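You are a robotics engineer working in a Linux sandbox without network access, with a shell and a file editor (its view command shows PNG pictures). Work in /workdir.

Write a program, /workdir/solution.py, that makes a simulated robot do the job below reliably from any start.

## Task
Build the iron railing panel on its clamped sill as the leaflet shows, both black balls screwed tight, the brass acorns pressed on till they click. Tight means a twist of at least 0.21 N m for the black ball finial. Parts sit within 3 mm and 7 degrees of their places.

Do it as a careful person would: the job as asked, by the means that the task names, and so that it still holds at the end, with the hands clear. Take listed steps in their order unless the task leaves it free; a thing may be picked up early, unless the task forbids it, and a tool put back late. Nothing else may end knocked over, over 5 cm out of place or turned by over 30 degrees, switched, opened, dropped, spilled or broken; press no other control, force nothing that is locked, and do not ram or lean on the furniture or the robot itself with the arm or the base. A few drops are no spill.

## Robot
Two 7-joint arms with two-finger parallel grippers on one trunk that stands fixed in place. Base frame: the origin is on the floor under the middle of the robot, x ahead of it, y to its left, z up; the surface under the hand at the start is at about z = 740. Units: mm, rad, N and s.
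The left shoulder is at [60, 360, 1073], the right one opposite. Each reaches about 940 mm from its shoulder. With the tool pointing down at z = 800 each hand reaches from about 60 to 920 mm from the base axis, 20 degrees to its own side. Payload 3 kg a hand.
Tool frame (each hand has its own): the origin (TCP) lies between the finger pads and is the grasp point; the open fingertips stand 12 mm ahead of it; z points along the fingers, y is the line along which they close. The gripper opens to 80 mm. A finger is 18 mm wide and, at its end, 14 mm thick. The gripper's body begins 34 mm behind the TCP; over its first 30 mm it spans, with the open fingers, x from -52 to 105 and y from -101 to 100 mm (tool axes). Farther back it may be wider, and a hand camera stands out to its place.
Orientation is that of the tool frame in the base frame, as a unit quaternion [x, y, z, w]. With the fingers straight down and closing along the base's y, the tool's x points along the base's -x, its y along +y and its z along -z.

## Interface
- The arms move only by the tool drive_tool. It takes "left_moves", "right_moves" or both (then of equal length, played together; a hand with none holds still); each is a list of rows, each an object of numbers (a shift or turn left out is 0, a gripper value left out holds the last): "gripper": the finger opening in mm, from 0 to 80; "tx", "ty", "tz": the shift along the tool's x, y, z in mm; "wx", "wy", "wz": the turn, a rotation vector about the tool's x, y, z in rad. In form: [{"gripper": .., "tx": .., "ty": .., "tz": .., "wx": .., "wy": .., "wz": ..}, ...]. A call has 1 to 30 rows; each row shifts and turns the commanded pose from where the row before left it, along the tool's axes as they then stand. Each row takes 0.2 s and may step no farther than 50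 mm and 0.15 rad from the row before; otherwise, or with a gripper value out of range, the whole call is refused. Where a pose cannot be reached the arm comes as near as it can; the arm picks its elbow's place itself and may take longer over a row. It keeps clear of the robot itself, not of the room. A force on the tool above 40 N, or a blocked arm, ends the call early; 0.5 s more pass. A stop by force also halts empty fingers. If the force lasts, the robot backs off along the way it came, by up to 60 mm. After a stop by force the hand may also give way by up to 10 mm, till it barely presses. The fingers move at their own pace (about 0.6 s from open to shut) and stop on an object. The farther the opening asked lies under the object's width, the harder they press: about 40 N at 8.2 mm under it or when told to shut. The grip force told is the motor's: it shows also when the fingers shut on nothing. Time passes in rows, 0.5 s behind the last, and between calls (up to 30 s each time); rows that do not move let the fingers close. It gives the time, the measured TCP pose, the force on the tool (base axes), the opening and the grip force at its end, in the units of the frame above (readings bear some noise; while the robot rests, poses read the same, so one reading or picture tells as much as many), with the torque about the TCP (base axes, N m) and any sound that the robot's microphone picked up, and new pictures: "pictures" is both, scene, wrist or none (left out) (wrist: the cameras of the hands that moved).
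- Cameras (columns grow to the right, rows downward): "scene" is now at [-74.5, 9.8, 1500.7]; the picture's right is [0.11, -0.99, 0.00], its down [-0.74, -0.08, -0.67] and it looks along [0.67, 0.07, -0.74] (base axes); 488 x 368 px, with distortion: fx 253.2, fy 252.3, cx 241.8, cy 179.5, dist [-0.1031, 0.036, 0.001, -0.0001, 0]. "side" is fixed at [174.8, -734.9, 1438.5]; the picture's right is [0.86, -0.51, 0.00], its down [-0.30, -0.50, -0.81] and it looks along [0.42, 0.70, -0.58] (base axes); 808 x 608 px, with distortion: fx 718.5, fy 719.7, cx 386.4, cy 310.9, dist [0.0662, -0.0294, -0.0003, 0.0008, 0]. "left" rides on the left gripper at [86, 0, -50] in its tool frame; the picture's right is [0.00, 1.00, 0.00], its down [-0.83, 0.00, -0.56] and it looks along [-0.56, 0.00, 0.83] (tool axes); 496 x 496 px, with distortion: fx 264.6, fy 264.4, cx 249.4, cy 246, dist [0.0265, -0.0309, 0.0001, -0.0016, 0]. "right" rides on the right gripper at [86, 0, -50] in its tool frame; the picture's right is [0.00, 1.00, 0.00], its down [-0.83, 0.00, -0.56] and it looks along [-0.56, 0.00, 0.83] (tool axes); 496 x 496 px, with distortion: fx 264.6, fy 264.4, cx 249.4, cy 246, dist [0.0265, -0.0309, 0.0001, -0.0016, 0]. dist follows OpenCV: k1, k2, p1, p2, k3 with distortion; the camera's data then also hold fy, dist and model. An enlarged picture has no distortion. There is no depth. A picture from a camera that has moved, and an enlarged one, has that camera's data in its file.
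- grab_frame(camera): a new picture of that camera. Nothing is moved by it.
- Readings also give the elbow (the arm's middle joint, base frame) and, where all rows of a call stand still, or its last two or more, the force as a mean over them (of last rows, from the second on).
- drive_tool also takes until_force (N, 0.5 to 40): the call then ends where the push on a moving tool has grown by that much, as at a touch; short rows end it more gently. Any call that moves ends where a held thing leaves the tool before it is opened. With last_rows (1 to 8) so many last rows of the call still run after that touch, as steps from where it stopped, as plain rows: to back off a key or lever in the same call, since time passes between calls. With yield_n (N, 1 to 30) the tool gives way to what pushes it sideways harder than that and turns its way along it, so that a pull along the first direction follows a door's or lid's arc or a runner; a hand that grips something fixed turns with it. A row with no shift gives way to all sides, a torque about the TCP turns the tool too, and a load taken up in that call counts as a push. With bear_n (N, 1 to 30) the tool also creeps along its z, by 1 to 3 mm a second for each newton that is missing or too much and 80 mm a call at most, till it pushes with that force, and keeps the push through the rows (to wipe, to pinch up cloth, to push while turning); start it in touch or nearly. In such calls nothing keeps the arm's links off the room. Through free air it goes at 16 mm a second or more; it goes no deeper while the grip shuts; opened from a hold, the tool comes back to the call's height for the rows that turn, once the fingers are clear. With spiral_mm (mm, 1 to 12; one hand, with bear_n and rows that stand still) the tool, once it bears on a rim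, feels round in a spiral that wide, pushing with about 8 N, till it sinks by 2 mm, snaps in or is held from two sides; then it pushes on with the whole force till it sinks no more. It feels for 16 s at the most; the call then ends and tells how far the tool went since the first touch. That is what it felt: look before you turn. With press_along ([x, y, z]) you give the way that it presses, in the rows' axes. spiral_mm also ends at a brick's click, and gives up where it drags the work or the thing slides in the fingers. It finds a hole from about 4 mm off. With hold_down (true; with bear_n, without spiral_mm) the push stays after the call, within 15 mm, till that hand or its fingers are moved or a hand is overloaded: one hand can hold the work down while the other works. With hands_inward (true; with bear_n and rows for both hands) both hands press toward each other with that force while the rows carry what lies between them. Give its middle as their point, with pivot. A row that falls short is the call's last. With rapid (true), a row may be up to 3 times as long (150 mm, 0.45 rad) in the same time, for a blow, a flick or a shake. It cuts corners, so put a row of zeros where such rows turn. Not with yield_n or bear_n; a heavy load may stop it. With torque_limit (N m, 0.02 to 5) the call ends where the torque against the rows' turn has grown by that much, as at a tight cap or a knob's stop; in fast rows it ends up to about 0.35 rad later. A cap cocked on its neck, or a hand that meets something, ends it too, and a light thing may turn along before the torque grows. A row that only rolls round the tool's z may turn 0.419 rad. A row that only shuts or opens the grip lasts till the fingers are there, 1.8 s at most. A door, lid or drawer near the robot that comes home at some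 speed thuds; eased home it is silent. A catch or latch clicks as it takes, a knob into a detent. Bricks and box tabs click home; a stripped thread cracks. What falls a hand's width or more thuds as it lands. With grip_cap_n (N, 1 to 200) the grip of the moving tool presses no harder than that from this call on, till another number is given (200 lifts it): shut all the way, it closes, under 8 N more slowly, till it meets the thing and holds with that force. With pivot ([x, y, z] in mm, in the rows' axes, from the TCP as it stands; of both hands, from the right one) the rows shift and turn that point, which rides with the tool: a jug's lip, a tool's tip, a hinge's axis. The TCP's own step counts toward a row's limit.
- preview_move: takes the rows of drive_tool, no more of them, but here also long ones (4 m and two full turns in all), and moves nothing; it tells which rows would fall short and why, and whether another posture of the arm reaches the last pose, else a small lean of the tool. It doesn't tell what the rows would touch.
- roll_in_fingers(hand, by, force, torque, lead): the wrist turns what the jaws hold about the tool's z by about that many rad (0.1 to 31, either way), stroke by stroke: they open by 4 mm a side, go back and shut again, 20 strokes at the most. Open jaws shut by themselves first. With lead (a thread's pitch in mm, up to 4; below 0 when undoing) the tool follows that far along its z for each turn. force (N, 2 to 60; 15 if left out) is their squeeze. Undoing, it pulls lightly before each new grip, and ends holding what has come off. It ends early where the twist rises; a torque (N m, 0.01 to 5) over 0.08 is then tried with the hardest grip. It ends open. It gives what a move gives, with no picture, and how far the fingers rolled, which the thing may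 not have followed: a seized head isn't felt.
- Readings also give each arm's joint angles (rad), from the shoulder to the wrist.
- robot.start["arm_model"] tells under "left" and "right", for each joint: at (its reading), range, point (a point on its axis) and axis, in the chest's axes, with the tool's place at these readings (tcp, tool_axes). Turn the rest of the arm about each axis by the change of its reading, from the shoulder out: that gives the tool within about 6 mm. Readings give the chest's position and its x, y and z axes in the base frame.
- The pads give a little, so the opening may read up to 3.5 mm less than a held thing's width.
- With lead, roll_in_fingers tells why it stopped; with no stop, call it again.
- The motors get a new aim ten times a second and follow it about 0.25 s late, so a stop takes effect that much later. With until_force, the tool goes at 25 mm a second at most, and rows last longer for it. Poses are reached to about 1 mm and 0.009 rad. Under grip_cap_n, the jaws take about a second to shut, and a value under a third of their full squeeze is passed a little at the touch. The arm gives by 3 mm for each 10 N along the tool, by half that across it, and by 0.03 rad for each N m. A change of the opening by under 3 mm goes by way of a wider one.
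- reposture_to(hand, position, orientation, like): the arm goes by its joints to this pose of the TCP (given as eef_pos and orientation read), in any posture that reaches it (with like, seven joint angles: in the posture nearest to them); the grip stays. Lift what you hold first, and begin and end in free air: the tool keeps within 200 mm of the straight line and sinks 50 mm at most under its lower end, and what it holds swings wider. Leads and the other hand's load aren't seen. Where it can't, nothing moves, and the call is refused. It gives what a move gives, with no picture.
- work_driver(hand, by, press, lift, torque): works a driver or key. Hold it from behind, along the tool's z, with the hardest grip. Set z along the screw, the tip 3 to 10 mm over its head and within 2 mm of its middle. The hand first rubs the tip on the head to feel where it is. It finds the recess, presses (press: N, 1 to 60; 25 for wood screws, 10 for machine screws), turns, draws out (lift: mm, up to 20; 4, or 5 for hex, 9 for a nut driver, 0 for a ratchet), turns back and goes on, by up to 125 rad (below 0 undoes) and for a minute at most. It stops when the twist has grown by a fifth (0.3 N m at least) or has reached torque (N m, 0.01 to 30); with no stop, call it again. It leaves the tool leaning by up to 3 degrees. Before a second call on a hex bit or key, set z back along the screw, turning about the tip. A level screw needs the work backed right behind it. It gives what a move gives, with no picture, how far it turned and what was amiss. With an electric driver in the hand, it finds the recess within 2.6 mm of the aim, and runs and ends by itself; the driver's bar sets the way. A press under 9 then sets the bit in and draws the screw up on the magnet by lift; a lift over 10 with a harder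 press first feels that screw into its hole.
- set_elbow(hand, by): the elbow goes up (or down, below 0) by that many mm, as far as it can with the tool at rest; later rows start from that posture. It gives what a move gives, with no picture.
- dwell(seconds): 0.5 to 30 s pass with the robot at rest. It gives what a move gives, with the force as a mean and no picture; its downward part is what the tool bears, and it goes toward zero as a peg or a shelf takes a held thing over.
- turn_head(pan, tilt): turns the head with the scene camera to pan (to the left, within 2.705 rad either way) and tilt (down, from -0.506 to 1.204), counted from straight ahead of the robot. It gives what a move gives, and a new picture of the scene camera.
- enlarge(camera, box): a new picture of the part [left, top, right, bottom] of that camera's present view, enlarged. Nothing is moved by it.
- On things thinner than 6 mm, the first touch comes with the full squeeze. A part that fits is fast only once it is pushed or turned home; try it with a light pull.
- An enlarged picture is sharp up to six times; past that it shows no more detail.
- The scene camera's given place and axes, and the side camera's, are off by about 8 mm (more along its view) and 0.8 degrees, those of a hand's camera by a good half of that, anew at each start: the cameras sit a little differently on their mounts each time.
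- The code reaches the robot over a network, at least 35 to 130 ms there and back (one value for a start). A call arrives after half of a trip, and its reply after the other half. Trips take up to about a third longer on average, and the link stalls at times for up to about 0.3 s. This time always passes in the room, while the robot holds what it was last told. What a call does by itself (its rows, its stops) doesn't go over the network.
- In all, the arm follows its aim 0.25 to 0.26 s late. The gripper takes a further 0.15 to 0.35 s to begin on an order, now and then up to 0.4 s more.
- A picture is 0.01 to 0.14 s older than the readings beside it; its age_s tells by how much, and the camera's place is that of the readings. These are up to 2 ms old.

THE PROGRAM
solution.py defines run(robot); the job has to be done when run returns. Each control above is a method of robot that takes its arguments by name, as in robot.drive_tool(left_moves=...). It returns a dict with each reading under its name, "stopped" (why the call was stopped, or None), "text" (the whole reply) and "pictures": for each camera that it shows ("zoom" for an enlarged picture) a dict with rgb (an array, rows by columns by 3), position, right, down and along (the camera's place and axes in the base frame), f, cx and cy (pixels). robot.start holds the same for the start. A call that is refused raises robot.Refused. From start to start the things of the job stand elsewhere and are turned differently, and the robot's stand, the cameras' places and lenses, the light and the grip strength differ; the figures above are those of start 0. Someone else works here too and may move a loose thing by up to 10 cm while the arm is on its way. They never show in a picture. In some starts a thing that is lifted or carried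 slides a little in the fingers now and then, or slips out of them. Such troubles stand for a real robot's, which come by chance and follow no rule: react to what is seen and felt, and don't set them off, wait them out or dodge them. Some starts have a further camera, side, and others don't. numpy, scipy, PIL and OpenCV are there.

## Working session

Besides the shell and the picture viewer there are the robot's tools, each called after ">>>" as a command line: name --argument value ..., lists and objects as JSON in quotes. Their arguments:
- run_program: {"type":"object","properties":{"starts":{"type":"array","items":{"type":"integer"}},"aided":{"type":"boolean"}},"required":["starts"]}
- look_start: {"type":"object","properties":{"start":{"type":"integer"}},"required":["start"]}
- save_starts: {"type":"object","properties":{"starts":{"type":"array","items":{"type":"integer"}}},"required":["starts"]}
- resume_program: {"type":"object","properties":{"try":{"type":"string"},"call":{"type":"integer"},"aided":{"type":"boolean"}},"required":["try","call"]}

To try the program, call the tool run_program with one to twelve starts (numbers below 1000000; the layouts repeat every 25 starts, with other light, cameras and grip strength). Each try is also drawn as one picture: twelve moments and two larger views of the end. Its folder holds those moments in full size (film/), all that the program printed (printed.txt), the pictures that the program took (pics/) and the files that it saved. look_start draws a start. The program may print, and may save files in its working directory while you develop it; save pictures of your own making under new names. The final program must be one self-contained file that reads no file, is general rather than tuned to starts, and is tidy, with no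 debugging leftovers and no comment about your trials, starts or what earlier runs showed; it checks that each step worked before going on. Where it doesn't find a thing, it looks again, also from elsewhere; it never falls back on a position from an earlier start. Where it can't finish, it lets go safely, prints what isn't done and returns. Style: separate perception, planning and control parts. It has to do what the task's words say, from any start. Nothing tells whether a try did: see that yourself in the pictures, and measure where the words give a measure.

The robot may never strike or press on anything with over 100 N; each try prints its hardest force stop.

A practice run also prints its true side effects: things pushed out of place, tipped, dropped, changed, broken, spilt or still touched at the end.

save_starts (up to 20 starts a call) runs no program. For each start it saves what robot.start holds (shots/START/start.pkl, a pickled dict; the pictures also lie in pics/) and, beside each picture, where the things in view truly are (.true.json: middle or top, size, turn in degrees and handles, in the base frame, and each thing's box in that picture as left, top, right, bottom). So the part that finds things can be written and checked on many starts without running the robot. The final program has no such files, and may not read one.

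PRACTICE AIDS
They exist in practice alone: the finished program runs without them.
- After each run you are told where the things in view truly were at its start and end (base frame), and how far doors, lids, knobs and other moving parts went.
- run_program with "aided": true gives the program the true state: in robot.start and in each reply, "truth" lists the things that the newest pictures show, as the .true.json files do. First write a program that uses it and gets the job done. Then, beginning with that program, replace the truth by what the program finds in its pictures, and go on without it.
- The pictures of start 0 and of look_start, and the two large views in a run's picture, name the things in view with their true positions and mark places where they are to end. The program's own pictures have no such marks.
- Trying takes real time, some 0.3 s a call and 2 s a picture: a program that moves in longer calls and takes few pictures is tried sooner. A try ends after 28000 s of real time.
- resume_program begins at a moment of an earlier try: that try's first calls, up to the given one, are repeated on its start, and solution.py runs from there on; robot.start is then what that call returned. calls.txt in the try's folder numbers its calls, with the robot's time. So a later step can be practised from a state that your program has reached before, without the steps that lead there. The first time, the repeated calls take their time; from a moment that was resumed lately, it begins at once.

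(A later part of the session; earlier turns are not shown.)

```bash
cd /workdir; cat src/36_bench* src/40_kin*
```

```text
# ======================================================================
# Perception: what lies where on the bench
# ======================================================================

class Bench:
    """The bench, placed by the sill, with the things known on it."""

    def __init__(self, sill):
        self.sill = Thing(SILL, sill, "fixed")
        self.things = [self.sill]
        self.mistakes = []

    @property
    def frame(self):
        return self.sill.frame

    @property
    def level(self):
        return self.frame[2, 3]

    def point(self, x, y, z=0.0):
        return apply(self.frame, (x, y, z))

    def local(self, points):
        return apply(inverse(self.frame), points)

    def inside(self, points):
        """How far points lie within the table's edges."""
        x, y = np.moveaxis(self.local(points)[..., :2], -1, 0)
        return np.minimum(np.minimum(x - BENCH_TOP[0], BENCH_TOP[1] - x), np.minimum(y - BENCH_TOP[2], BENCH_TOP[3] - y))

    def present(self, skip=()):
        return [t for t in self.things if t.state not in ("missing", "held") and t not in skip]

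    def of(self, shape, state):
        return [t for t in self.things if t.shape is shape and t.state == state]

    def table_boxes(self):
        return Boxes.spanning([(*BENCH_TOP, -60, 0)]).placed(self.frame)

    def room_boxes(self):
        return Boxes.joined([Boxes.spanning(FENCES).placed(self.frame), Boxes.spanning([ROBOT_PLATE, HEAD_POLE])])

    def thing_boxes(self, skip=()):
        return Boxes.joined(t.boxes() for t in self.present(skip))

    def obstacles(self, skip=()):
        return Boxes.joined([self.table_boxes(), self.room_boxes(), self.thing_boxes(skip)])

    def ground(self, point, shape):
        """The point under this one that a thing of this shape would rest on."""
        tops = Boxes.joined(t.boxes() for t in self.things if t.shape in (RACK, BLOCK) and shape in KIT + UPRIGHTS)
        drop = ray_hits(np.r_[point[:2], self.level + 100], -EZ[None], tops)[0]
        return np.r_[point[:2], self.level + max(0.0, 100 - drop) + (6.0 if shape is RAIL else 0.0)]

    def sight(self, view, colour, point, reach, skip=(), on_table=False):
        """The view with all masked that hides a thing at `point` or could be mistaken for it."""
        others = self.present(skip)
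        alike = [t for t in others if t.shape.colour == colour or (colour == "walnut" and t.shape.colour == "iron")]
        solid, dark = view.robot
        front = view.distances(Boxes.joined([solid] + [t.boxes() for t in others if t not in alike and t is not self.sill]))
        grid = np.stack(np.meshgrid(np.linspace(0, view.width - 1, 40), np.linspace(0, view.height - 1, 40)), axis=-1)
        rays = view.rays(grid)
        sink = np.maximum(-rays[:, 2], 1e-3)

        def spread(values):
            return sample(values.reshape(40, 40).astype(np.float32), np.stack(np.meshgrid(
                np.linspace(0, 39, view.width), np.linspace(0, 39, view.height)), axis=-1))

        limit = np.maximum(view.eye[2] - point[2], 0) / sink if view.eye[2] > point[2] + 30 else np.full(len(rays), 1e4)
        blocked = front < spread(np.minimum(limit, np.linalg.norm(point - view.eye) + reach / 2))
        if colour == "iron":
            blocked |= view.distances(dark) < 1e5
        if on_table:
            blocked |= spread(self.inside(view.eye + rays * ((view.eye[2] - self.level) / sink)[:, None])) < 3
        canvas = np.zeros(blocked.shape, np.uint8)
        for thing in alike:
            view.paint(canvas, thing.shape.pieces + thing.shape.rough, thing.frame)
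        grow = 2 * int(np.clip(0.9 * view.scale(point), 1, 3)) + 1
        screens = Boxes.joined(t.boxes() for t in others if t.shape in (SILL, RACK, BLOCK, RAIL))
        return Sight(view, view.valid & ~blocked & (cv2.dilate(canvas, np.ones((grow, grow), np.uint8)) == 0), screens)

    def sights_of(self, thing, views):
        return [self.sight(view, thing.shape.colour, thing.middle, thing.shape.reach, [thing])
                for view in views if view.shows(thing.points).mean() > 0.1]

    def candidates(self, shape, views, centre, half, rests, headings=None):
        """For each way of resting the best (score, pose) of the shape within `half` mm of `centre`."""
        pixel = 2.5 if shape is RAIL else float(np.clip(shape.reach / 32, 1.0, 4.0))
        ground = self.ground(centre, shape)
        spot = ground + EZ * apply(rests[0], shape.middle)[2]
        near = [view for view in views if view.shows(spot, -0.5 * half * view.scale(spot)) and view.eye[2] > spot[2] + 60]
        tall = shape is LEAFLET
        flats = [self.sight(view.flattened(spot, half + shape.reach * (1.5 if tall else 1), pixel), shape.colour, spot,
                            shape.reach, on_table=not tall) for view in near]
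        flats = sorted(flats, key=lambda flat: -flat.open.sum() * (flat.view.eye[2] - spot[2]) ** 2
                       / np.linalg.norm(flat.view.eye - spot) ** 3)[:3]
        if sum((flat.evidence(shape.colour) > 0).sum() for flat in flats) * pixel ** 2 < 100:
            return []
        found = []
        for rest in rests:
            period = shape.period if abs(rest[2, 2]) > 0.99 else 2 * np.pi
            turns = np.arange(0, period + 1e-6, np.clip(3.5 * pixel / shape.reach, 0.03, 0.4))
            poses = [pose(ground, rotation(EZ * heading)) @ rest
                     for heading in (turns if headings is None else headings)]
            found.append(match_templates(shape, poses, flats, pixel, half))
        return sorted(found, key=lambda entry: -entry[0])

    def refine(self, thing, views, shift=4.0, turn=0.15, free=False):
        """A fit of the thing's pose; unless it is let `free`, one that stands stays upright and the rail keeps its roll."""
        if thing.shape is RAIL and not free:
            freedom = without_spin(freedom_of(shift, turn), RAIL, thing.frame)
        elif thing.frame[2, 2] > 0.99999 and not free:
            freedom = freedom_of((shift, shift, 0), (0, 0, 0 if thing.shape in (BAR, POST, ACORN) else turn))
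        elif thing.shape is ACORN:
            freedom = without_spin(freedom_of(shift, turn), ACORN, thing.frame)
        else:
            freedom = freedom_of(shift, turn)
        return fit_outline(thing.shape, thing.frame, self.sights_of(thing, views), freedom, shift)

    def find_fixture(self, shape, views, centre, half, swing):
        """The fit of a fixed thing within `half` mm of a point and `swing` rad of the sill's heading."""
        headings = heading_of(self.frame) + np.arange(-swing, swing + 0.01, 0.05)
        for _ in range(2):
            found = self.candidates(shape, views, centre, half, shape.rests, headings)
            if not found:
                return Fit(pose(centre), 0.0, 0.0)
            centre, half = found[0][1][:3, 3], half / 3
        return self.refine(Thing(shape, found[0][1]), views, shape.reach / 15 + 2, 0.02 + swing / 5)

    def polish(self, thing, views):
        """The best fit from the thing's pose and from poses rolled, raised or lowered from it."""
        best = self.refine(thing, views, free=thing.shape is RAIL)
        if thing.shape in (RAIL, SCROLL) and best.match < 0.9:
            long_axis = thing.frame[:3, 1 if thing.shape is RAIL else 2]
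            sights = self.sights_of(thing, views)
            for roll, rise in ((0, 6), (0, -4), (0.45, 3), (-0.45, 3), (0.9, 5), (-0.9, 5), (1.57, 6)):
                start = shifted(turned_about(thing.frame, thing.middle, roll * long_axis), EZ * rise)
                fit = fit_outline(thing.shape, start, sights, freedom_of(4.0, 0.15), 4.0)
                if fit.match > best.match + 0.01 and fit.seen > 0.6 * best.seen:
                    best = fit
        if thing.shape is RAIL:
            level = pose(best.frame[:3, 3], axes_from(np.cross(np.cross(best.frame[:3, 1], EZ), best.frame[:3, 1]),
                                                      best.frame[:3, 1]))
            fit = fit_outline(RAIL, level, self.sights_of(thing, views),
                              without_spin(freedom_of(4.0, 0.05), RAIL, level), 4.0)
            best = fit if fit.match > best.match - 0.08 else best
        return Fit(self.rested(thing.shape, best.frame), best.seen, best.match)

    def rested(self, shape, frame):
        """The pose laid flat where it nearly is so on the table or the battens, and never sunk into the table."""
        middle, heights = apply(frame, shape.middle), apply(frame, shape.points)[:, 2]
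        axis = frame[:3, np.abs(frame[2, :3]).argmax()]
        flat = turned_about(frame, middle, np.cross(axis * np.sign(axis[2]), EZ))
        for base in (self.level, self.level + BATTEN.points[:, 2].max()):
            flat = shifted(flat, EZ * (base - apply(flat, shape.points)[:, 2].min()))
            if np.abs(apply(flat, shape.points)[:, 2] - heights).max() < 2.2:
                return flat
        return shifted(frame, EZ * max(0.0, self.level - heights.min()))

    def stains(self, colour, views, skip=()):
        """The spots of this colour on the table that no known thing explains, the largest first."""
        pixel = 3.0
        centre = self.point(np.mean(BENCH_TOP[:2]), 0, 12)
        flats = [self.sight(view.flattened(centre, (380, 630), pixel), colour, centre, 3000, skip, True) for view in views]
        share = sum(flat.evidence(colour) for flat in flats) / np.maximum(sum(flat.open.astype(int) for flat in flats), 1)
        solid = cv2.morphologyEx((share > 0.05).astype(np.uint8), cv2.MORPH_OPEN, np.ones((2, 2), np.uint8))
        heat = cv2.GaussianBlur(solid.astype(np.float32), (0, 0), 14 / pixel)
        spots = []
        while heat.max() > 0.1 and len(spots) < 30:
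            row, column = np.unravel_index(heat.argmax(), heat.shape)
            spots.append(centre + pixel * np.array([column - heat.shape[1] // 2, heat.shape[0] // 2 - row, 0]))
            cv2.circle(heat, (int(column), int(row)), int(45 / pixel), 0.0, -1)
        return spots

    def search(self, shape, views, spot, half, rests):
        """The best fit of the shape lying near the spot; the usual way of resting is favoured."""
        best, lead = Fit(np.eye(4), 0.0, 0.0), 0.0
        for score, frame in self.candidates(shape, views, spot, half, rests)[:3]:
            if score > 0.05:
                fit = self.refine(Thing(shape, frame), views, 5.0, 0.2, free=shape is RAIL)
                merit = fit.match + (0.12 if frame[2, 2] > 0.99999 else 0.0)
                if fit.seen > 0.12 and merit > lead and self.can_lie(shape, fit.frame):
                    best, lead = fit, merit
        return best

    def can_lie(self, shape, frame):
        """Whether the pose is neither sunk into the bench nor shared with another part."""
        core = Boxes.spanning([(0,) * 6]).placed(pose(apply(frame, shape.middle)))
        parts = Boxes.joined(thing.boxes() for thing in self.present() if thing.state != "fixed")
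        return core.gaps(self.obstacles()).min() > -1 and shape.boxes.placed(frame).gaps(parts).min() > -7

    def perches(self, shape):
        """The poses in which such a part may stand off the table: in a socket, or on the panel."""
        if shape is RAIL or shape in FINIALS:
            return [shifted(self.frame @ place, EZ * lift) for other, place in PANEL if other is shape
                    for lift in range(0, 25 if shape is RAIL else 13, 4)]
        return [thing.frame @ pose(socket, rotation(EZ * turn)) for thing in self.things
                for socket in SOCKETS.get(thing.shape.name, ()) for turn in np.arange(0, shape.period, np.pi / 2)]

    def vacant(self, shape, frame):
        """Whether no known part has its foot where this one would have it."""
        return all(apart(thing.frame, frame)[0] > 14 for thing in self.present()
                   if thing.state != "fixed" and (thing.shape is RAIL) == (shape is RAIL))

    def mistaken(self, shape, frame, within):
        """Whether such a part has been looked for in vain at this place."""
        middle = apply(frame, shape.middle)
        return any(other is shape and np.linalg.norm(place - middle) < within for other, place in self.mistakes)

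    def locate_perched(self, part, views):
        """Looks for a missing part on the perches near the place where it was last."""
        shape, fits = part.shape, []
        for frame in self.perches(shape):
            if apart(frame, part.frame)[0] < 200 and self.vacant(shape, frame) and not self.mistaken(shape, frame, 3.0):
                fits.append(self.refine(Thing(shape, frame), views, 2.0, 0.02))
                log('  perch', shape.name, self.local(frame[:3, 3]), '%.2f %.2f' % (fits[-1].seen, fits[-1].match))
        fits = [fit for fit in fits if fit.good(0.65, 0.15)]
        if fits:
            part.frame, part.state, part.views = max(fits, key=lambda fit: fit.match).frame, "loose", []

    def locate(self, views):
        """Looks for the missing parts in the views."""
        for part in self.things:
            if part.state == "missing":
                self.locate_perched(part, views)
        for shape, usual in ((RAIL, True), (BALL, True), (ACORN, True), (SCROLL, True), (POST, True), (BAR, True),
                             (SCROLL, False), (BALL, False), (ACORN, False)):
            wanted, fits = self.of(shape, "missing"), []
            for spot in self.stains(shape.colour, views) if wanted else ():
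                if any(np.linalg.norm(apply(fit.frame, shape.middle) - spot) < shape.reach for fit in fits):
                    continue
                fit = self.search(shape, views, spot, max(25.0, 0.85 * shape.reach), shape.rests[:1 if usual else None])
                if fit.good(0.5) and not self.mistaken(shape, fit.frame, 8.0):
                    fits.append(fit)
                if sum(fit.match > 0.8 for fit in fits) >= len(wanted):
                    break
            for fit in sorted(fits, key=lambda fit: -fit.match):
                log('  found?', shape.name, self.local(apply(fit.frame, shape.middle)), '%.2f %.2f' % (fit.seen, fit.match))
                if wanted and self.can_lie(shape, fit.frame):
                    part = wanted.pop()
                    part.frame, part.state, part.views = fit.frame, "loose", []
                    part.frame = self.polish(part, views).frame
# ======================================================================
# Planning: the arms' kinematics
# ======================================================================

EASY_POSTURE = np.array([0.2, 0.0, 0.0, 2.2, 0.0, 1.0, -0.5])
POSTURE_WEIGHT = np.array([0.6, 0.6, 1.0, 0.2, 0.6, 0.2, 0.1])
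JOINT_MARGIN = 0.1


class Chain:
    """One arm's joints and link volumes, from the model that the robot gives."""

    def __init__(self, model, chest):
        self.rest = np.array(model["at"], float)
        self.low, self.high = np.array(model["range"], float).T
        self.points = apply(chest, model["point"])
        self.axes = np.array([chest[:3, :3] @ unit(a) for a in model["axis"]])
        tool_axes = np.array(model["tool_axes"], float)
        self.tool = chest @ pose(model["tcp"], axes_from(tool_axes[2], tool_axes[1]))
        self.skew = np.array([np.cross(np.eye(3), a) for a in self.axes])
        self.links = self._link_volumes()

    def _link_volumes(self):
        shoulder, _, upper, elbow, wrist, _, hub = self.points
        hinge, side = self.axes[3], -self.axes[5] * np.sign(shoulder[1])
        forward = unit(self.axes[4] * np.sign(self.axes[4] @ (wrist - elbow)))
        root = wrist + forward * ((elbow - wrist) @ forward)
        back = -self.tool[:3, 2]
        axle = self.tool[:3, 3] + back * ((wrist - self.tool[:3, 3]) @ back)
        return [(1, Boxes.capsule(shoulder + 0.4 * (upper - shoulder), upper, 66)),
                (2, Boxes.capsule(elbow - 55 * hinge, elbow + 55 * hinge, 62)),
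                (3, Boxes.capsule(root + 30 * forward, wrist - 200 * forward, 66)),
                (4, Boxes.capsule(wrist - 190 * forward + 55 * side, wrist + 85 * side, 48)),
                (4, Boxes.capsule(wrist - 5 * side, wrist + 70 * side, 52)),
                (5, Boxes.capsule(axle + 40 * back, axle - 55 * back, 52))]

    def frames(self, joints):
        """The motion of each link from the model's posture, for rows of joint angles."""
        change = np.atleast_2d(joints) - self.rest
        turn = (np.eye(3) + np.sin(change)[..., None, None] * self.skew
                + (1 - np.cos(change))[..., None, None] * (self.skew @ self.skew))
        out = np.zeros(change.shape + (4, 4))
        out[..., :3, :3] = turn
        out[..., :3, 3] = self.points - (turn @ self.points[..., None])[..., 0]
        out[..., 3, 3] = 1
        for k in range(1, 7):
            out[:, k] = out[:, k - 1] @ out[:, k]
        return out

    def tools(self, joints):
        return self.frames(joints)[:, 6] @ self.tool

    def solve(self, goal, seeds, rounds=40, ease=0.0):
        """Joint angles near the seeds that reach the goal, and which of them do."""
        joints = np.array(np.atleast_2d(seeds), float)
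        low, high = self.low + JOINT_MARGIN, self.high - JOINT_MARGIN
        for count in range(rounds + 1):
            frames = self.frames(joints)
            tools = frames[:, 6] @ self.tool
            miss = np.hstack([(goal[..., :3, 3] - tools[:, :3, 3]) / 300,
                              turn_vector(goal[..., :3, :3] @ tools[:, :3, :3].transpose(0, 2, 1))])
            error = np.linalg.norm(miss, axis=1)
            if count == rounds or (not ease and error.max() < 1e-3):
                break
            axes = (frames[..., :3, :3] @ self.axes[..., None])[..., 0]
            points = (frames[..., :3, :3] @ self.points[..., None])[..., 0] + frames[..., :3, 3]
            jacobian = np.concatenate([np.cross(axes, tools[:, None, :3, 3] - points) / 300, axes], axis=2)
            square = jacobian.transpose(0, 2, 1) @ jacobian + 2e-3 * np.eye(6)
            drift = np.zeros_like(joints)
            if count < rounds - 10:
                drift = ease * POSTURE_WEIGHT * (EASY_POSTURE - joints)
            wanted = miss[..., None] - jacobian.transpose(0, 2, 1) @ drift[..., None]
            step = drift + (jacobian @ np.linalg.solve(square, wanted))[..., 0]
            step *= np.minimum(1, 0.5 / np.maximum(np.abs(step).max(axis=1, keepdims=True), 1e-9))
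            joints = np.clip(joints + step, low, high)
        return joints, error < 5e-3

    def strain(self, joints):
        """How awkward each posture is."""
        room = np.minimum(joints - self.low, self.high - joints)
        return ((POSTURE_WEIGHT * (joints - EASY_POSTURE) ** 2).sum(axis=-1)
                + 30 * (np.maximum(0, 0.4 - room) ** 2).sum(axis=-1))
```

```bash
cd /workdir; cat src/45_plan*
```

```text
# ======================================================================
# Planning: free postures and routes
# ======================================================================

SIDES = ("left", "right")
OTHER = {"left": "right", "right": "left"}
TRAVEL_ROOM = 18.0
ARM_ROOM = 12.0


class Trouble(Exception):
    """A step did not work; the message says what was found."""


class Balked(Trouble):
    """The robot refused a move."""


def finger_boxes(opening):
    spans = []
    for sign in (-1, 1):
        inner = opening / 2
        spans += [(-9.5, 9.5, sign * inner, sign * (inner + 14.5), -6, 12.3),
                  (-10.5, 10.5, sign * (inner + 5), sign * (inner + 22), -17, -6),
                  (-11, 11, sign * (inner + 11), sign * (inner + 27), -34, -17)]
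    return Boxes.spanning(spans)


PALM = Boxes.spanning([(-17, 17, -98, 98, -112, -40, 6),
                       (-53, -20, -18, 18, -83, -44),
                       (70, 110, -15, 15, -80, -43),
                       (20, 80, -8, 8, -98, -62),
                       (-5, 5, -5, 5, -190, -135, 41),
                       (-28, 28, -92, 92, -160, -112)])


def hand_boxes(opening):
    return Boxes.joined([finger_boxes(opening), PALM])


@dataclass
class Limb:
    """What the planner knows of one arm."""
    chain: Chain
    joints: np.ndarray
    tool: np.ndarray
    opening: float = 80.0
    load: Boxes = field(default_factory=lambda: Boxes.spanning([]))

    def hand(self, opening=None):
        return Boxes.joined([hand_boxes(self.opening if opening is None else opening), self.load])

    def link_boxes(self, joints=None):
        frames = self.chain.frames(self.joints if joints is None else joints)
        return [boxes.placed(frames[:, link]) for link, boxes in self.chain.links]


@dataclass
class Plan:
    """A posture at the first of some tool poses, from which the others are reached straight."""
    cost: float
    joints: np.ndarray
    tools: list
    tag: object = None


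class Planner:
    """Finds postures and joint-space routes that keep an arm off the room and the other arm."""

    def __init__(self, limbs):
        self.limbs = limbs
        self.random = np.random.default_rng(0)

    def body(self, side, joints=None, with_load=True):
        """The boxes of an arm with its hand, as it stands or in another posture."""
        limb = self.limbs[side]
        tool = limb.tool if joints is None else limb.chain.tools(joints)
        hand = limb.hand() if with_load else hand_boxes(limb.opening)
        return Boxes.joined(limb.link_boxes(joints) + [hand.placed(tool)])

    def arm_room(self, side, joints, obstacles):
        """The least distance from the arm's links to the obstacles, for each posture."""
        sets = self.limbs[side].link_boxes(joints)
        return Boxes.joined(sets).gaps(obstacles).reshape(len(sets), -1).min(axis=0)

    def hand_room(self, side, tools, obstacles, hand=None):
        """The least distance from the hand and its load to the obstacles, for each tool pose."""
        hand = self.limbs[side].hand() if hand is None else hand
        return hand.placed(tools).gaps(obstacles, 40.0).reshape(-1, len(hand)).min(axis=1)

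    def room(self, side, joints, obstacles):
        tools = self.limbs[side].chain.tools(joints)
        return np.minimum(self.arm_room(side, joints, obstacles), self.hand_room(side, tools, obstacles))

    def postures(self, side, tools, obstacles, tries=20):
        """(cost, joints), best first, of postures at the first tool pose from which straight
        moves through the others stay within the joints' ranges and keep the links clear."""
        limb = self.limbs[side]
        chain = limb.chain
        seeds = EASY_POSTURE + self.random.normal(size=(tries, 7)) * [0.5, 0.4, 0.5, 0.3, 0.7, 0.4, 0.0]
        seeds[:, 6] = np.linspace(chain.low[6] + 0.3, chain.high[6] - 0.3, tries)
        eased, ok = chain.solve(tools[0], np.vstack([limb.joints, seeds]), ease=0.25)
        loose, loose_ok = chain.solve(tools[0], np.vstack([limb.joints, seeds]), rounds=25)
        first = np.vstack([eased[ok], loose[loose_ok]])
        if not len(first):
            return []
        first = first[np.unique(np.round(first / 0.12), axis=0, return_index=True)[1]]
        joints, good = first, np.ones(len(first), bool)
        strain, room = chain.strain(first), self.arm_room(side, first, obstacles)
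        good &= room > TRAVEL_ROOM + 2
        for tool in sampled_line(tools, 40.0, 0.2)[1:]:
            moved, ok = chain.solve(tool, joints, rounds=8)
            good &= ok & (np.abs(moved - joints).max(axis=1) < 0.5)
            joints = moved
            strain = np.maximum(strain, chain.strain(joints))
            room = np.minimum(room, self.arm_room(side, joints, obstacles))
        good &= room > ARM_ROOM
        cost = strain + 0.04 * ((first - limb.joints) ** 2).sum(axis=1) + 0.03 * np.maximum(0, 60 - room)
        return [(cost[k], first[k]) for k in np.argsort(cost) if good[k]]

    def choose(self, side, options, obstacles, keep=3, most=40):
        """The best plan for options (cost, tool poses, tag), or None; the first pose must be in free air."""
        options = sorted(options, key=lambda option: option[0])
        if not options:
            return None
        free = self.hand_room(side, np.array([tools[0] for _, tools, _ in options]), obstacles) > TRAVEL_ROOM
        plans = []
        for cost, tools, tag in list(itertools.compress(options, free))[:most]:
            if len(plans) >= keep or (plans and cost > min(plan.cost for plan in plans)):
                break
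            postures = self.postures(side, tools, obstacles)
            if postures:
                plans.append(Plan(cost + postures[0][0], postures[0][1], tools, tag))
        return min(plans, key=lambda plan: plan.cost, default=None)

    def follows(self, side, tools, obstacles):
        """Whether the arm can go straight through these tool poses from its present posture."""
        limb = self.limbs[side]
        joints = limb.joints[None]
        for tool in sampled_line(tools, 40.0, 0.2):
            moved, ok = limb.chain.solve(tool, joints, rounds=8)
            if not ok[0] or np.abs(moved - joints).max() > 0.5 or self.arm_room(side, moved, obstacles)[0] < ARM_ROOM:
                return False
            joints = moved
        return True

    def route(self, side, goal, obstacles, patience, inside=None):
        """Joint-space waypoints from the present posture to the goal, or None.

        `inside` tells how far points lie within an area that the tool is to stay over."""
        start = self.limbs[side].joints
        chain = self.limbs[side].chain
        ends = self.room(side, np.array([start, goal]), obstacles)
        border = inside and min(90.0, inside(chain.tools([start, goal])[:, :3, 3]).min() - 15)

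        def free(a, b):
            count = int(np.abs(a - b).max() / 0.035) + 2
            joints = np.linspace(a, b, count)
            if inside and inside(chain.tools(joints)[:, :3, 3]).min() < border:
                return False
            need = np.full(count, TRAVEL_ROOM)
            for end, room in zip((start, goal), ends):
                need = np.minimum(need, room - 1 + 40 * np.abs(joints - end).max(axis=1))
            return all((self.room(side, joints[k::4], obstacles) >= need[k::4]).all() for k in range(min(4, count)))

        if free(start, goal):
            return [goal]
        tools = chain.tools([start, goal])
        for height in (0, 60, 120, 200):
            top = tools[:, 2, 3].max() + height
            rise = [chain.solve(shifted(tool, EZ * (top - tool[2, 3])), q)[0][0] for tool, q in zip(tools, (start, goal))]
            for shares in ((), (0.25, 0.5, 0.75)):
                path = [start, rise[0]] + [self._on_line(chain, *rise, share) for share in shares] + [rise[1], goal]
                if all(free(a, b) for a, b in zip(path, path[1:])):
                    return shortened(path, free)[1:]
        path = self._grow_trees(chain, start, goal, free, patience)
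        return None if path is None else shortened(path, free)[1:]

    @staticmethod
    def _on_line(chain, a, b, share):
        """The posture between two others, with the tool pulled onto the straight line between them."""
        joints = a + share * (b - a)
        first, last, tool = chain.tools([a, b, joints])
        return chain.solve(pose(between(first, last, share)[:3, 3], tool[:3, :3]), joints, rounds=10)[0][0]

    def _grow_trees(self, chain, start, goal, free, patience):
        trees = [[(start, None)], [(goal, None)]]
        for count in range(patience):
            mine, theirs = trees[count % 2], trees[1 - count % 2]
            share = self.random.random()
            middle = (start * share + goal * (1 - share) + 0.5 * EASY_POSTURE) / 1.5
            aim = np.clip(middle + self.random.normal(size=7) * 0.6, chain.low + 0.2, chain.high - 0.2)
            near = min(mine, key=lambda node: np.linalg.norm(node[0] - aim))
            new = near[0] + (aim - near[0]) * min(1, 0.7 / np.linalg.norm(aim - near[0]))
            if not free(near[0], new):
                continue
            mine.append((new, near))
            far = min(theirs, key=lambda node: np.linalg.norm(node[0] - new))
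            if free(new, far[0]):
                path = lineage(mine[-1])[::-1] + lineage(far)
                return path if count % 2 == 0 else path[::-1]
        return None


def lineage(node):
    return [] if node is None else [node[0]] + lineage(node[1])


def shortened(path, free):
    out, at = [path[0]], 0
    while at < len(path) - 1:
        at = next(k for k in range(len(path) - 1, at, -1) if k == at + 1 or free(path[at], path[k]))
        out.append(path[at])
    return out


def sampled_line(tools, step, turn):
    """Poses along straight moves through the given ones, the first included."""
    out = [tools[0]]
    for a, b in zip(tools, tools[1:]):
        distance, angle = apart(a, b)
        count = max(1, int(np.ceil(max(distance / step, angle / turn))))
        out += [between(a, b, (k + 1) / count) for k in range(count)]
    return out
```

```bash
cd /workdir; cat src/47_gr*
```

```text
# ======================================================================
# Planning: grasps and places to put a part
# ======================================================================

PAD_SPOTS = ((0, 3, 0.0), (0, 6.5, 0.1), (0, 8.5, 0.2), (0, 10, 0.4), (4, 8, 0.25), (-4, 8, 0.25), (6, 9, 0.4), (-6, 9, 0.4))
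PLAN_MARGIN, LANDING_MARGIN = 1.0, -0.4
PLAYS = (3.5, 7.0)
HOOK_PLAY, RUN_IN = 2.4, 16.0
POST_WIDTH, FINIAL_WIDTH = 16, 28
FINGERTIP = (6.0, 12.0)


@dataclass(eq=False)
class Grasp:
    """The tool's pose in a part's frame. A `square` grasp has the pads flat on the part, a `hooked` one has
    a finger in the part's hollow, and the grasps of a `family` differ only in where on the pads they hold it."""
    hold: np.ndarray
    width: float
    cost: float = 0.0
    square: bool = True
    family: object = None
    hooked: bool = False

    def run_up(self, tool):
        """The pose from which the fingers go in along their own length."""
        return tool @ pose((0, 0, -RUN_IN * self.hooked))


@dataclass(eq=False)
class Berth:
    """A pose to put a part in: on the table, in a socket of the block, or in its seat in the panel."""
    kind: str
    frame: np.ndarray
    cost: float = 0.0
    seat: object = None


def grasps_round(site, closing, width, cost, square=True):
    """Grasps that close along this line on the site, coming from all round it."""
    closing = unit(closing)
    first = unit(np.cross(closing, np.cross(closing, EZ if abs(closing[2]) < 0.9 else EX)))
    grasps = []
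    for sign, angle in itertools.product((1, -1), np.radians(np.arange(-180, 180, 15))):
        axes = axes_from(rotation(closing * angle) @ first, sign * closing)
        family = object()
        for x, z, extra in PAD_SPOTS:
            grasps.append(Grasp(pose(np.array(site) - axes @ (x, 0, z), axes), width, cost + extra, square, family))
    return grasps


def hooked_grasps():
    """Grasps of a scroll by its two curls, with one finger inside the heart."""
    grasps = []
    for face, sign in itertools.product((EX, -EX), (1, -1)):
        axes, family = axes_from(face, sign * EZ), object()
        grasps += [Grasp(pose((0, 0, 59.4) - depth * face, axes), 19.5, 1.5 + extra, False, family, True)
                   for depth, extra in ((6.5, 0.0), (8.5, 0.1), (10.5, 0.3), (12.5, 0.8))]
    return grasps


def swept_hand(width, play):
    """The room that the hand needs to shut on, or let go of, a part of this width."""
    return Boxes.joined([finger_boxes(width + 2 * play), finger_boxes(width), PALM.grown(3)])


def lean_of(tool):
    return float(np.arccos(np.clip(-tool[2, 2], -1, 1)))


def level_line(angle):
    return np.array([np.cos(angle), np.sin(angle), 0.0])


def list_grasps(shape):
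    if shape is SCROLL:
        sites = [((0, 0, 54.5), EY, 52, 0.0), ((0, 0, 59), EX, 14, 0.2), ((0, 0, 4.5), EY, 16, 0.0), ((0, 0, 4.5), EX, 16, 0.2)]
        sites += [((0, 0, 4.5), level_line(a), 16 * (abs(np.cos(a)) + abs(np.sin(a))), 1.5, False)
                  for a in np.radians((-60, -30, 30, 60))]
    elif shape in UPRIGHTS:
        top, middle = (14, 16) if shape is BAR else (16, 16)
        sites = [((0, 0, z), line, width, cost) for line in (EX, EY) for z, width, cost in ((124, top, 0), (80, middle, 1))]
    elif shape is RAIL:
        sites = [((0, y, 0), EX, 25, abs(y) / 15) for y in (0, -15, 15, -30, 30)]
        sites += [((0, 0, 0), (np.cos(a), 0, np.sin(a)), 25 * np.cos(a) + 8 * abs(np.sin(a)), 2.0 if abs(a) < 0.3 else 7.0, False)
                  for a in np.radians((-80, -60, -45, -30, -15, -8, 8, 15, 30, 45, 60, 80))]
    elif shape is BALL:
        sites = [((0, 0, 24), level_line(a), FINIAL_WIDTH, 0.0) for a in np.radians((0, 45, 90, 135))]
    else:
        sites = [((0, 0, 20), level_line(a), FINIAL_WIDTH, 0.0) for a in np.radians(np.arange(0, 180, 22.5))]
    if shape in FINIALS:
        sites += [(shape.middle, EZ, 2 * shape.middle[2], 2.5, False)]
        sites += [((0, 0, 23), (0, side, 1), 32, 3.0, False) for side in (-1, 1)]
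    return [grasp for site in sites for grasp in grasps_round(*site)] + (hooked_grasps() if shape is SCROLL else [])


def suits(shape, grasp, berth):
    """Whether a part held so can be worked into the berth."""
    if berth.kind == "table":
        return True
    if shape is BALL:
        return grasp.hold[2, 2] < -0.998 and np.linalg.norm(grasp.hold[:2, 3]) < 1.5
    return grasp.square


@dataclass
class Transfer:
    """How one hand can take a part and put it in a berth; `play` is the fingers' gap to the part."""
    cost: float
    side: str
    grasp: Grasp
    play: float
    taking: Plan
    berth: Berth


class Transfers:
    """Plans how to get a part from where it lies to a berth."""

    def __init__(self, planner, bench):
        self.planner, self.bench = planner, bench
        self.grasps = {shape.name: list_grasps(shape) for shape in (SCROLL, BAR, POST, RAIL, BALL, ACORN)}

    def plays(self, grasps, frames, obstacles, margin):
        """For each grasp at its part's pose the widest play with which the hand is clear, or 0."""
        tools = np.array([frame @ grasp.hold for grasp, frame in zip(grasps, frames)]).reshape(-1, 4, 4)
        widths = np.array([grasp.width for grasp in grasps])
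        plays = np.zeros(len(grasps))
        for width in np.unique(widths):
            mine = np.nonzero(widths == width)[0]
            for play in (HOOK_PLAY,) if grasps[mine[0]].hooked else PLAYS:
                if len(mine):
                    hand = swept_hand(width, play)
                    room = hand.placed(tools[mine]).gaps(obstacles, 3.0).reshape(-1, len(hand)).min(axis=1)
                    mine = mine[room >= margin]
                    plays[mine] = play
        return plays

    def shaft(self, side, shape, frame, grasp, play, obstacles):
        """A plan for going straight down from free air to this grasp on a part posed so, or None."""
        tool = frame @ grasp.hold
        tools = np.array([shifted(tool, EZ * height) for height in range(0, 229, 12)])
        hand, load = swept_hand(grasp.width, play), shape.boxes.placed(inverse(grasp.hold))
        room = self.planner.hand_room(side, tools, obstacles, hand)
        if grasp.hooked:
            room = np.minimum(room, self.planner.hand_room(side, grasp.run_up(tools), obstacles, hand))
        wide = Boxes.joined([hand, finger_boxes(80)])
        free = np.minimum(self.planner.hand_room(side, tools, shape.boxes.placed(frame), wide),
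                          self.planner.hand_room(side, tools, obstacles, Boxes.joined([wide, load]))) > TRAVEL_ROOM + 1
        free[:4] = False
        top = int(free.argmax())
        if not free[top] or room[:top].min() < LANDING_MARGIN:
            return None
        postures = self.planner.postures(side, [tools[top], tool], obstacles)
        return Plan(postures[0][0], postures[0][1], [tools[top], tool], play) if postures else None

    def takes(self, part, frame, obstacles):
        """(cost, grasp, play) of the grasps with which the hand is clear at the part."""
        shape = part.shape
        grasps = [grasp for grasp in self.grasps[shape.name] if (frame[2] @ grasp.hold)[2] < -np.cos(0.95)]
        body = shape.boxes.placed(frame)
        grasps = [grasp for grasp, room in zip(grasps, self.planner.hand_room(
            None, np.array([frame @ grasp.hold for grasp in grasps]), body, PALM)) if room > 3]
        return [(grasp.cost + 0.5 * lean_of(frame @ grasp.hold) ** 2 + 0.1 * (PLAYS[-1] - play)
                 + sum(np.abs(grasp.hold - hold)[:3, :3].max() < 0.3 for hold in part.failed), grasp, play)
                for grasp, play in zip(grasps, self.plays(grasps, [frame] * len(grasps), obstacles, PLAN_MARGIN)) if play]

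    def landings(self, shape, takes, berths, obstacles, margin=PLAN_MARGIN):
        """(cost, take, berth, play), the best first, of the berths that these takes can put the part in."""
        pairs = [(take[0] + berth.cost + 0.6 * lean ** 2, take, berth) for take in takes for berth in berths
                 if (lean := lean_of(berth.frame @ take[1].hold)) < 1.65 - 0.05 * margin and suits(shape, take[1], berth)]
        pairs = sorted(pairs, key=lambda pair: pair[0])[:1200]
        plays = self.plays([take[1] for _, take, _ in pairs], [berth.frame for _, _, berth in pairs], obstacles, margin)
        return [(*pair, play) for pair, play in zip(pairs, plays) if play]

    def find(self, part, berths, frame=None, sides=SIDES, ahead=(), skip=()):
        """The best transfer of the part, from its own or another pose, or None.

        The things `ahead` will stand in the way by then, and those to `skip` will not."""
        frame = part.frame if frame is None else frame
        obstacles = Boxes.joined([self.bench.obstacles([part, *skip])] + [thing.boxes() for thing in ahead])
        known, found = {}, []

        def shaft(side, place, grasp, play):
            key = (side, id(place), grasp.family)
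            if key not in known:
                near = np.linalg.norm(place[:3, 3] - self.planner.limbs[side].chain.points[1]) < 1000
                known[key] = (grasp, self.shaft(side, part.shape, place, grasp, play, obstacles) if near else None)
            return known[key][1] if known[key][0] is grasp else None

        for cost, (_, grasp, play), berth, letting in self.landings(
                part.shape, self.takes(part, frame, obstacles), berths, obstacles):
            if len(known) > 120 or len(found) > 5 or (found and cost + 0.5 > min(each.cost for each in found)):
                break
            for side in sides:
                taking = shaft(side, frame, grasp, play)
                landing = taking and shaft(side, berth.frame, grasp, letting)
                if landing:
                    twist = 0.1 * np.abs(taking.joints - landing.joints).max() ** 2
                    found.append(Transfer(cost + 0.5 * (taking.cost + landing.cost) + twist, side, grasp, play, taking, berth))
        return min(found, key=lambda each: each.cost, default=None)

    def landing(self, side, part, grasp, berths):
        """(plan, berth) for putting down a part that is held so, or None."""
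        obstacles = self.bench.obstacles([part])
        plans = []
        for cost, _, berth, play in self.landings(part.shape, [(0.0, grasp)], berths, obstacles, LANDING_MARGIN)[:30]:
            plan = self.shaft(side, part.shape, berth.frame, grasp, play, obstacles)
            if plan is not None:
                plans.append((cost + plan.cost, plan, berth))
            if len(plans) > 3:
                break
        return min(plans, key=lambda each: each[0])[1:] if plans else None

    def side_grip(self, post):
        """(side, plan) for sliding the fingers round a post of the panel from the side, or None."""
        obstacles, hand = self.bench.obstacles([post]), swept_hand(POST_WIDTH, PLAYS[-1])
        options = []
        for height, line in itertools.product((85, 100, 112), (EX, EY)):
            for grasp in grasps_round((0, 0, height), line, POST_WIDTH, 0.0)[::len(PAD_SPOTS)]:
                tools = np.array([post.frame @ grasp.hold @ pose((0, 0, -back)) for back in range(0, 81, 10)])
                if (0.8 < lean_of(tools[0]) < 1.6 and self.planner.hand_room(None, tools, obstacles, hand).min() > 2
                        and self.planner.hand_room(None, tools[:1], post.boxes(), PALM)[0] > 3):
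                    options.append((lean_of(tools[0]), [tools[-1], tools[0]], None))
        return self.either_hand(options)

    def top_grip(self, finial, turn):
        """(side, plan) for coming down round a finial on the panel and turning it by this angle, or None."""
        tools = [finial.frame @ pose((0, 0, 26), tool_down(k * np.pi / 4)) for k in range(8)]
        return self.either_hand([(0.0, [shifted(tool, EZ * 56), tool, tool @ turned(EZ * turn)], None) for tool in tools], 8)

    def drags(self, part):
        """(room, shift), the best first, of the level shifts that take a part freely toward open table."""
        bench, others = self.bench, self.bench.thing_boxes([part])
        avoided = Boxes.joined([others, Boxes.spanning([(-30, 30, -170, 170, 0, 200)]).placed(bench.frame)])
        ways = [level_line(k * np.pi / 6) for k in range(12)]
        if part.shape is RAIL:
            ways = [sign * unit(np.cross(part.frame[:3, 1], EZ)) for sign in (1, -1)]
        least, found = min(part.boxes().gaps(others).min(), 2.0) - 1.0, []
        for way, length in itertools.product(ways, (25.0, 50.0)):
            frames = np.array([shifted(part.frame, share * length * way) for share in np.linspace(0.2, 1, 5)])
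            end = part.shape.boxes.placed(frames[-1])
            if part.shape.boxes.placed(frames).gaps(others).min() > least and bench.inside(end.corners()).min() > 15:
                found.append((end.gaps(avoided).min(), length * way))
        return sorted(found, key=lambda each: -each[0])

    def drag(self, part):
        """(side, plan) for setting the shut fingertips on top of a part and drawing it along, or None."""
        spot = apply(part.frame, (0, 0, 54)) if part.shape is SCROLL else part.middle
        near = np.linalg.norm(part.points[:, :2] - spot[:2], axis=1) < 20
        tip = np.r_[spot[:2], part.points[near, 2].max()]
        obstacles, hand, options = self.bench.obstacles([part]), hand_boxes(0), []
        for rank, (_, shift) in enumerate(self.drags(part)[:6]):
            for heading, lean in itertools.product(np.arange(12) * np.pi / 6, (0, 0.4, -0.4, 0.8, -0.8)):
                axes = tool_down(heading) @ rotation(EY * lean)
                touch = pose(tip, axes) @ pose((-FINGERTIP[0] * np.sign(lean), 0, -FINGERTIP[1]))
                tools = [shifted(touch, EZ * 160), touch, shifted(touch, shift), shifted(touch, shift + EZ * 160)]
                sunk = [shifted(tool, EZ * (self.bench.level - tip[2])) for tool in tools[1:3]]
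                if (self.planner.hand_room(None, np.array(sampled_line(tools, 12.0, 1.0)), obstacles, hand).min() > 3
                        and self.planner.hand_room(None, np.array(sunk), obstacles, PALM).min() > 0):
                    options.append((rank + abs(lean), tools[:3], None))
        return self.either_hand(options)

    def either_hand(self, options, keep=3):
        plans = [(side, self.planner.choose(side, options, self.bench.obstacles(), keep)) for side in SIDES]
        return min((each for each in plans if each[1] is not None), key=lambda each: each[1].cost, default=None)

    def table_berths(self, part, count=4):
        """Places to lay the part at a few free spots of the table: near it, but away from all else."""
        shape, bench = part.shape, self.bench
        turns = (0.0, np.pi / 2) if shape is RAIL else (0.0,)
        places = np.array([bench.frame @ pose((x, y, 0), rotation(EZ * turn)) for turn in turns
                           for x in np.arange(-165, 241, 25.0) for y in np.arange(-500, 501, 25.0)])
        foot = Boxes.spanning([(0, 0, -155, 155, 0, 30, 14) if shape is RAIL else (0, 0, 0, 0, 0, 30, shape.reach)])
        feet = foot.placed(places)
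        panel = Boxes.spanning([(-100, 100, -200, 200, 0, 200)]).placed(bench.frame)
        room = feet.gaps(Boxes.joined([bench.thing_boxes([part]), panel]))
        battens = bench.of(BATTEN, "fixed")
        if shape is RAIL and len(battens) == 2:
            across = np.all([feet.gaps(batten.boxes()) < -25 for batten in battens], axis=0)
            room[across] = feet.gaps(bench.thing_boxes([part] + battens))[across]
            places[across, 2, 3] += battens[0].shape.points[:, 2].max()
        edge = bench.inside(feet.corners()).min(axis=1)
        cost = (np.maximum(0, 60 - room) / 25 + np.maximum(0, 70 - edge) / 30
                + np.linalg.norm(feet.centre - part.middle, axis=1) / 300)
        cost[(room < 12) | (edge < 20)] = np.inf
        berths = []
        while len(berths) < count and np.isfinite(cost.min()):
            best = int(cost.argmin())
            headings = (0.0, np.pi) if shape is RAIL else np.arange(12) * np.pi / 6
            berths.append([Berth("table", places[best] @ turned(EZ * heading), cost[best]) for heading in headings])
            cost[np.linalg.norm(feet.centre - feet.centre[best], axis=1) < 90] = np.inf
        return berths
```

```bash
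cd /workdir; cat src/50_co* src/55_mo*
```

```text
# ======================================================================
# Control
# ======================================================================

class Rig:
    """The robot and its newest readings."""

    def __init__(self, robot):
        self.robot = robot
        self.readings = dict(robot.start)
        self.sounds = []
        chest = np.array(robot.start["chest axes"], float)
        chest = pose(robot.start["chest position"], axes_from(chest[2], chest[1]))
        self.arms = {side: Arm(self, side, Chain(robot.start["arm_model"][side], chest)) for side in SIDES}

    def call(self, control, **arguments):
        try:
            reply = getattr(self.robot, control)(**arguments)
        except self.robot.Refused as refusal:
            raise Balked(f"the robot refused {control}: {refusal}") from refusal
        self.readings.update(reply)
        self.sounds += [line for line in reply["text"].splitlines() if line.startswith("heard")]
        for arm in self.arms.values():
            arm.refresh()
        return reply


class Arm:
    """Moves one hand and keeps track of its commanded pose."""

    def __init__(self, rig, side, chain):
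        self.rig, self.side = rig, side
        self.limb = Limb(chain, np.array(self.reading("joint angles")), self.tool)
        self.aim = self.seen_at = self.tool
        self.moved = False
        self.part = None
        self.grasp = None
        self.held_gap = 0.0

    def reading(self, name):
        return self.rig.readings[f"{self.side}_{name}"]

    def refresh(self):
        self.limb.joints = np.array(self.reading("joint angles"))
        self.limb.tool, self.limb.opening = self.tool, self.gap

    @property
    def tool(self):
        return pose(self.reading("eef_pos"), Rotation.from_quat(self.reading("orientation")).as_matrix())

    @property
    def gap(self):
        return float(self.reading("finger_gap"))

    @property
    def force(self):
        return np.array(self.reading("wrist_force"), float)

    @property
    def torque(self):
        return np.array(self.reading("wrist_torque"), float)

    def drive(self, rows, **options):
        self.moved = True
        return self.rig.call("drive_tool", **{f"{self.side}_moves": rows}, **options)

    def glide(self, goal, step=30.0, turn=0.1, **options):
        """Goes straight to the goal in rows of `step` mm; returns why it was stopped, or None."""
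        line = sampled_line([self.aim, goal], step, turn)
        for first in range(0, len(line) - 1, 30):
            piece = line[first:first + 31]
            rows = []
            for a, b in zip(piece, piece[1:]):
                change = inverse(a) @ b
                values = np.r_[change[:3, 3], turn_vector(change[:3, :3])]
                rows.append(dict(zip(("tx", "ty", "tz", "wx", "wy", "wz"), map(float, values))))
            self.aim = piece[-1]
            reply = self.drive(rows, **options)
            if reply["stopped"]:
                self.aim = self.tool
                return reply["stopped"]
        return None

    def settle(self):
        """Lets the last move die away."""
        if self.moved:
            self.rig.call("dwell", seconds=0.5)
            for arm in self.rig.arms.values():
                arm.moved = False

    def check(self, stopped):
        """Raises if the held part has slipped, or if a free move was stopped."""
        if self.part is not None and abs(self.gap - self.held_gap) > 4:
            self.held_gap = self.gap
            raise Trouble(f"the {self.part.shape.name} has slipped in the {self.side} hand")
        if stopped:
            raise Trouble(f"the {self.side} arm was stopped: {stopped}")

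    def swing(self, joints, tool=None):
        """Goes by the joints to a posture, in halves where the robot will not do it at once."""
        chain = self.limb.chain
        goal = chain.tools(joints)[0] if tool is None else tool
        start = self.limb.joints
        if np.abs(joints - start).max() <= 1.6:
            try:
                reply = self.rig.call("reposture_to", hand=self.side, position=goal[:3, 3].tolist(),
                                      orientation=Rotation.from_matrix(goal[:3, :3]).as_quat().tolist(),
                                      like=[float(q) for q in joints])
            except Balked:
                if np.abs(joints - start).max() < 0.25:
                    raise
            else:
                self.moved = True
                self.aim = self.tool if reply["stopped"] else goal
                return reply["stopped"]
        return self.swing((start + joints) / 2) or self.swing(joints, tool)

    def set_fingers(self, opening, **options):
        return self.drive([{"gripper": float(opening)}], **options)

    def open_wide(self):
        if self.gap < 70:
            self.set_fingers(80)

    def note_load(self):
        """Tells the planner what hangs in the hand."""
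        self.limb.load = (Boxes.spanning([]) if self.part is None
                          else self.part.shape.boxes.placed(inverse(self.grasp.hold)))

    def lower(self, goal, force, beyond=3.0, step=4.0):
        """Goes down through the goal till it touches; returns how far over the goal it ended."""
        self.glide(shifted(goal, -EZ * beyond), step, until_force=force)
        self.check(None)
        return self.tool[2, 3] - goal[2, 3]

    def rise(self, height, step=12.0, **options):
        return self.glide(shifted(self.aim, EZ * height), step, **options)

    def rise_clear(self, plan):
        """Goes back up to the height at which the plan began."""
        self.check(self.rise(plan.tools[0][2, 3] - self.aim[2, 3]))

    def roll(self, by, torque):
        """Turns what stands between the fingers along its thread; returns how far, and why that ended early."""
        reply = self.rig.call("roll_in_fingers", hand=self.side, by=by, force=20.0, torque=torque,
                              lead=float(np.sign(by)) * THREAD_PITCH)
        self.aim, self.moved = self.tool, True
        return abs(float(reply["fingers rolled"])), reply["stopped"]

    def twist(self, angle):
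        """Turns about the tool's z; returns the torque with which it then turns what it holds."""
        self.glide(self.aim @ turned(EZ * angle))
        return float(-self.torque @ self.tool[:3, 2])
ARMS_APART = 38.0
NEAR_PARKING = ((330, 345, 1130), (390, 345, 1130), (330, 290, 1130))
FAR_PARKING = ((230, 560, 1160), (230, 480, 1160), (230, 400, 1200))


class Mover:
    """Plans and makes the arms' free moves among the things on the bench."""

    def __init__(self, rig):
        self.rig, self.arms = rig, rig.arms
        self.planner = Planner({side: arm.limb for side, arm in rig.arms.items()})
        self.bench = None
        self.unseen = Boxes.spanning([(300, 1500, -1500, 1500, 0, 1000), ROBOT_PLATE, HEAD_POLE])

    def surroundings(self, skip=()):
        return Boxes.joined([self.unseen] + ([self.bench.obstacles(skip)] if self.bench else []))

    def obstacles(self, side, skip=()):
        return Boxes.joined([self.surroundings(skip), self.planner.body(OTHER[side]).grown(8)])

    def crowded(self, side, plan):
        """Whether the other arm stands where the plan takes this one."""
        ahead = [plan.joints]
        for tool in plan.tools[1:]:
            ahead.append(self.arms[side].limb.chain.solve(tool, ahead[-1])[0][0])
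        return self.planner.room(side, np.array(ahead), self.planner.body(OTHER[side])).min() < ARMS_APART

    def try_go(self, side, plan):
        """Travels to the plan's first pose if there is a way, with the other arm sent aside where need be."""
        if not self.crowded(side, plan) and self.travel(side, plan, 0):
            return True
        for spots in (NEAR_PARKING, FAR_PARKING):
            self.park(OTHER[side], spots)
            if not self.crowded(side, plan) and self.travel(side, plan):
                return True
        return False

    def go(self, side, plan):
        if not self.try_go(side, plan):
            raise Trouble(f"no free way for the {side} arm")

    def travel(self, side, plan, patience=300):
        """Goes to the plan's first pose if there is a free way; a held part stays over the table if it can."""
        arm, obstacles, route = self.arms[side], self.obstacles(side), None
        if arm.part is not None:
            route = self.planner.route(side, plan.joints, obstacles, min(patience, 60), self.bench.inside)
        if arm.part is None or patience:
            route = route or self.planner.route(side, plan.joints, obstacles, patience)
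        try:
            for joints in route or ():
                arm.check(arm.swing(joints, plan.tools[0] if joints is route[-1] else None))
        except Balked:
            return False
        return route is not None

    def back_off(self, side):
        """Rises till the hand and its load are in free air, if they are not."""
        arm = self.arms[side]
        obstacles = self.obstacles(side)
        tools = np.array([shifted(arm.tool, EZ * height) for height in range(0, 200, 10)])
        free = self.planner.hand_room(side, tools, obstacles, Boxes.joined([arm.limb.hand(), finger_boxes(80)])) > TRAVEL_ROOM
        if free.any() and not free[0]:
            arm.check(arm.rise(10.0 * free.argmax(), until_force=20.0))

    def park(self, side, spots=NEAR_PARKING):
        """Sends the arm to wait at one of the spots on its own side; tells whether it got there."""
        arm, outward = self.arms[side], 1 if side == "left" else -1
        places = np.array(spots, float) * (1, outward, 1)
        if arm.part is not None:
            places = [self.bench.point(-110, outward * aside, 340) for aside in (330, 250)]
        if min(np.linalg.norm(arm.tool[:3, 3] - place) for place in places) < 20:
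            return True
        options = [(abs(heading) + rank, [pose(place, tool_down(heading))], None)
                   for rank, place in enumerate(places) for heading in (0, 0.8, -0.8)]
        plan = self.planner.choose(side, options, self.obstacles(side))
        return plan is not None and self.travel(side, plan)
```

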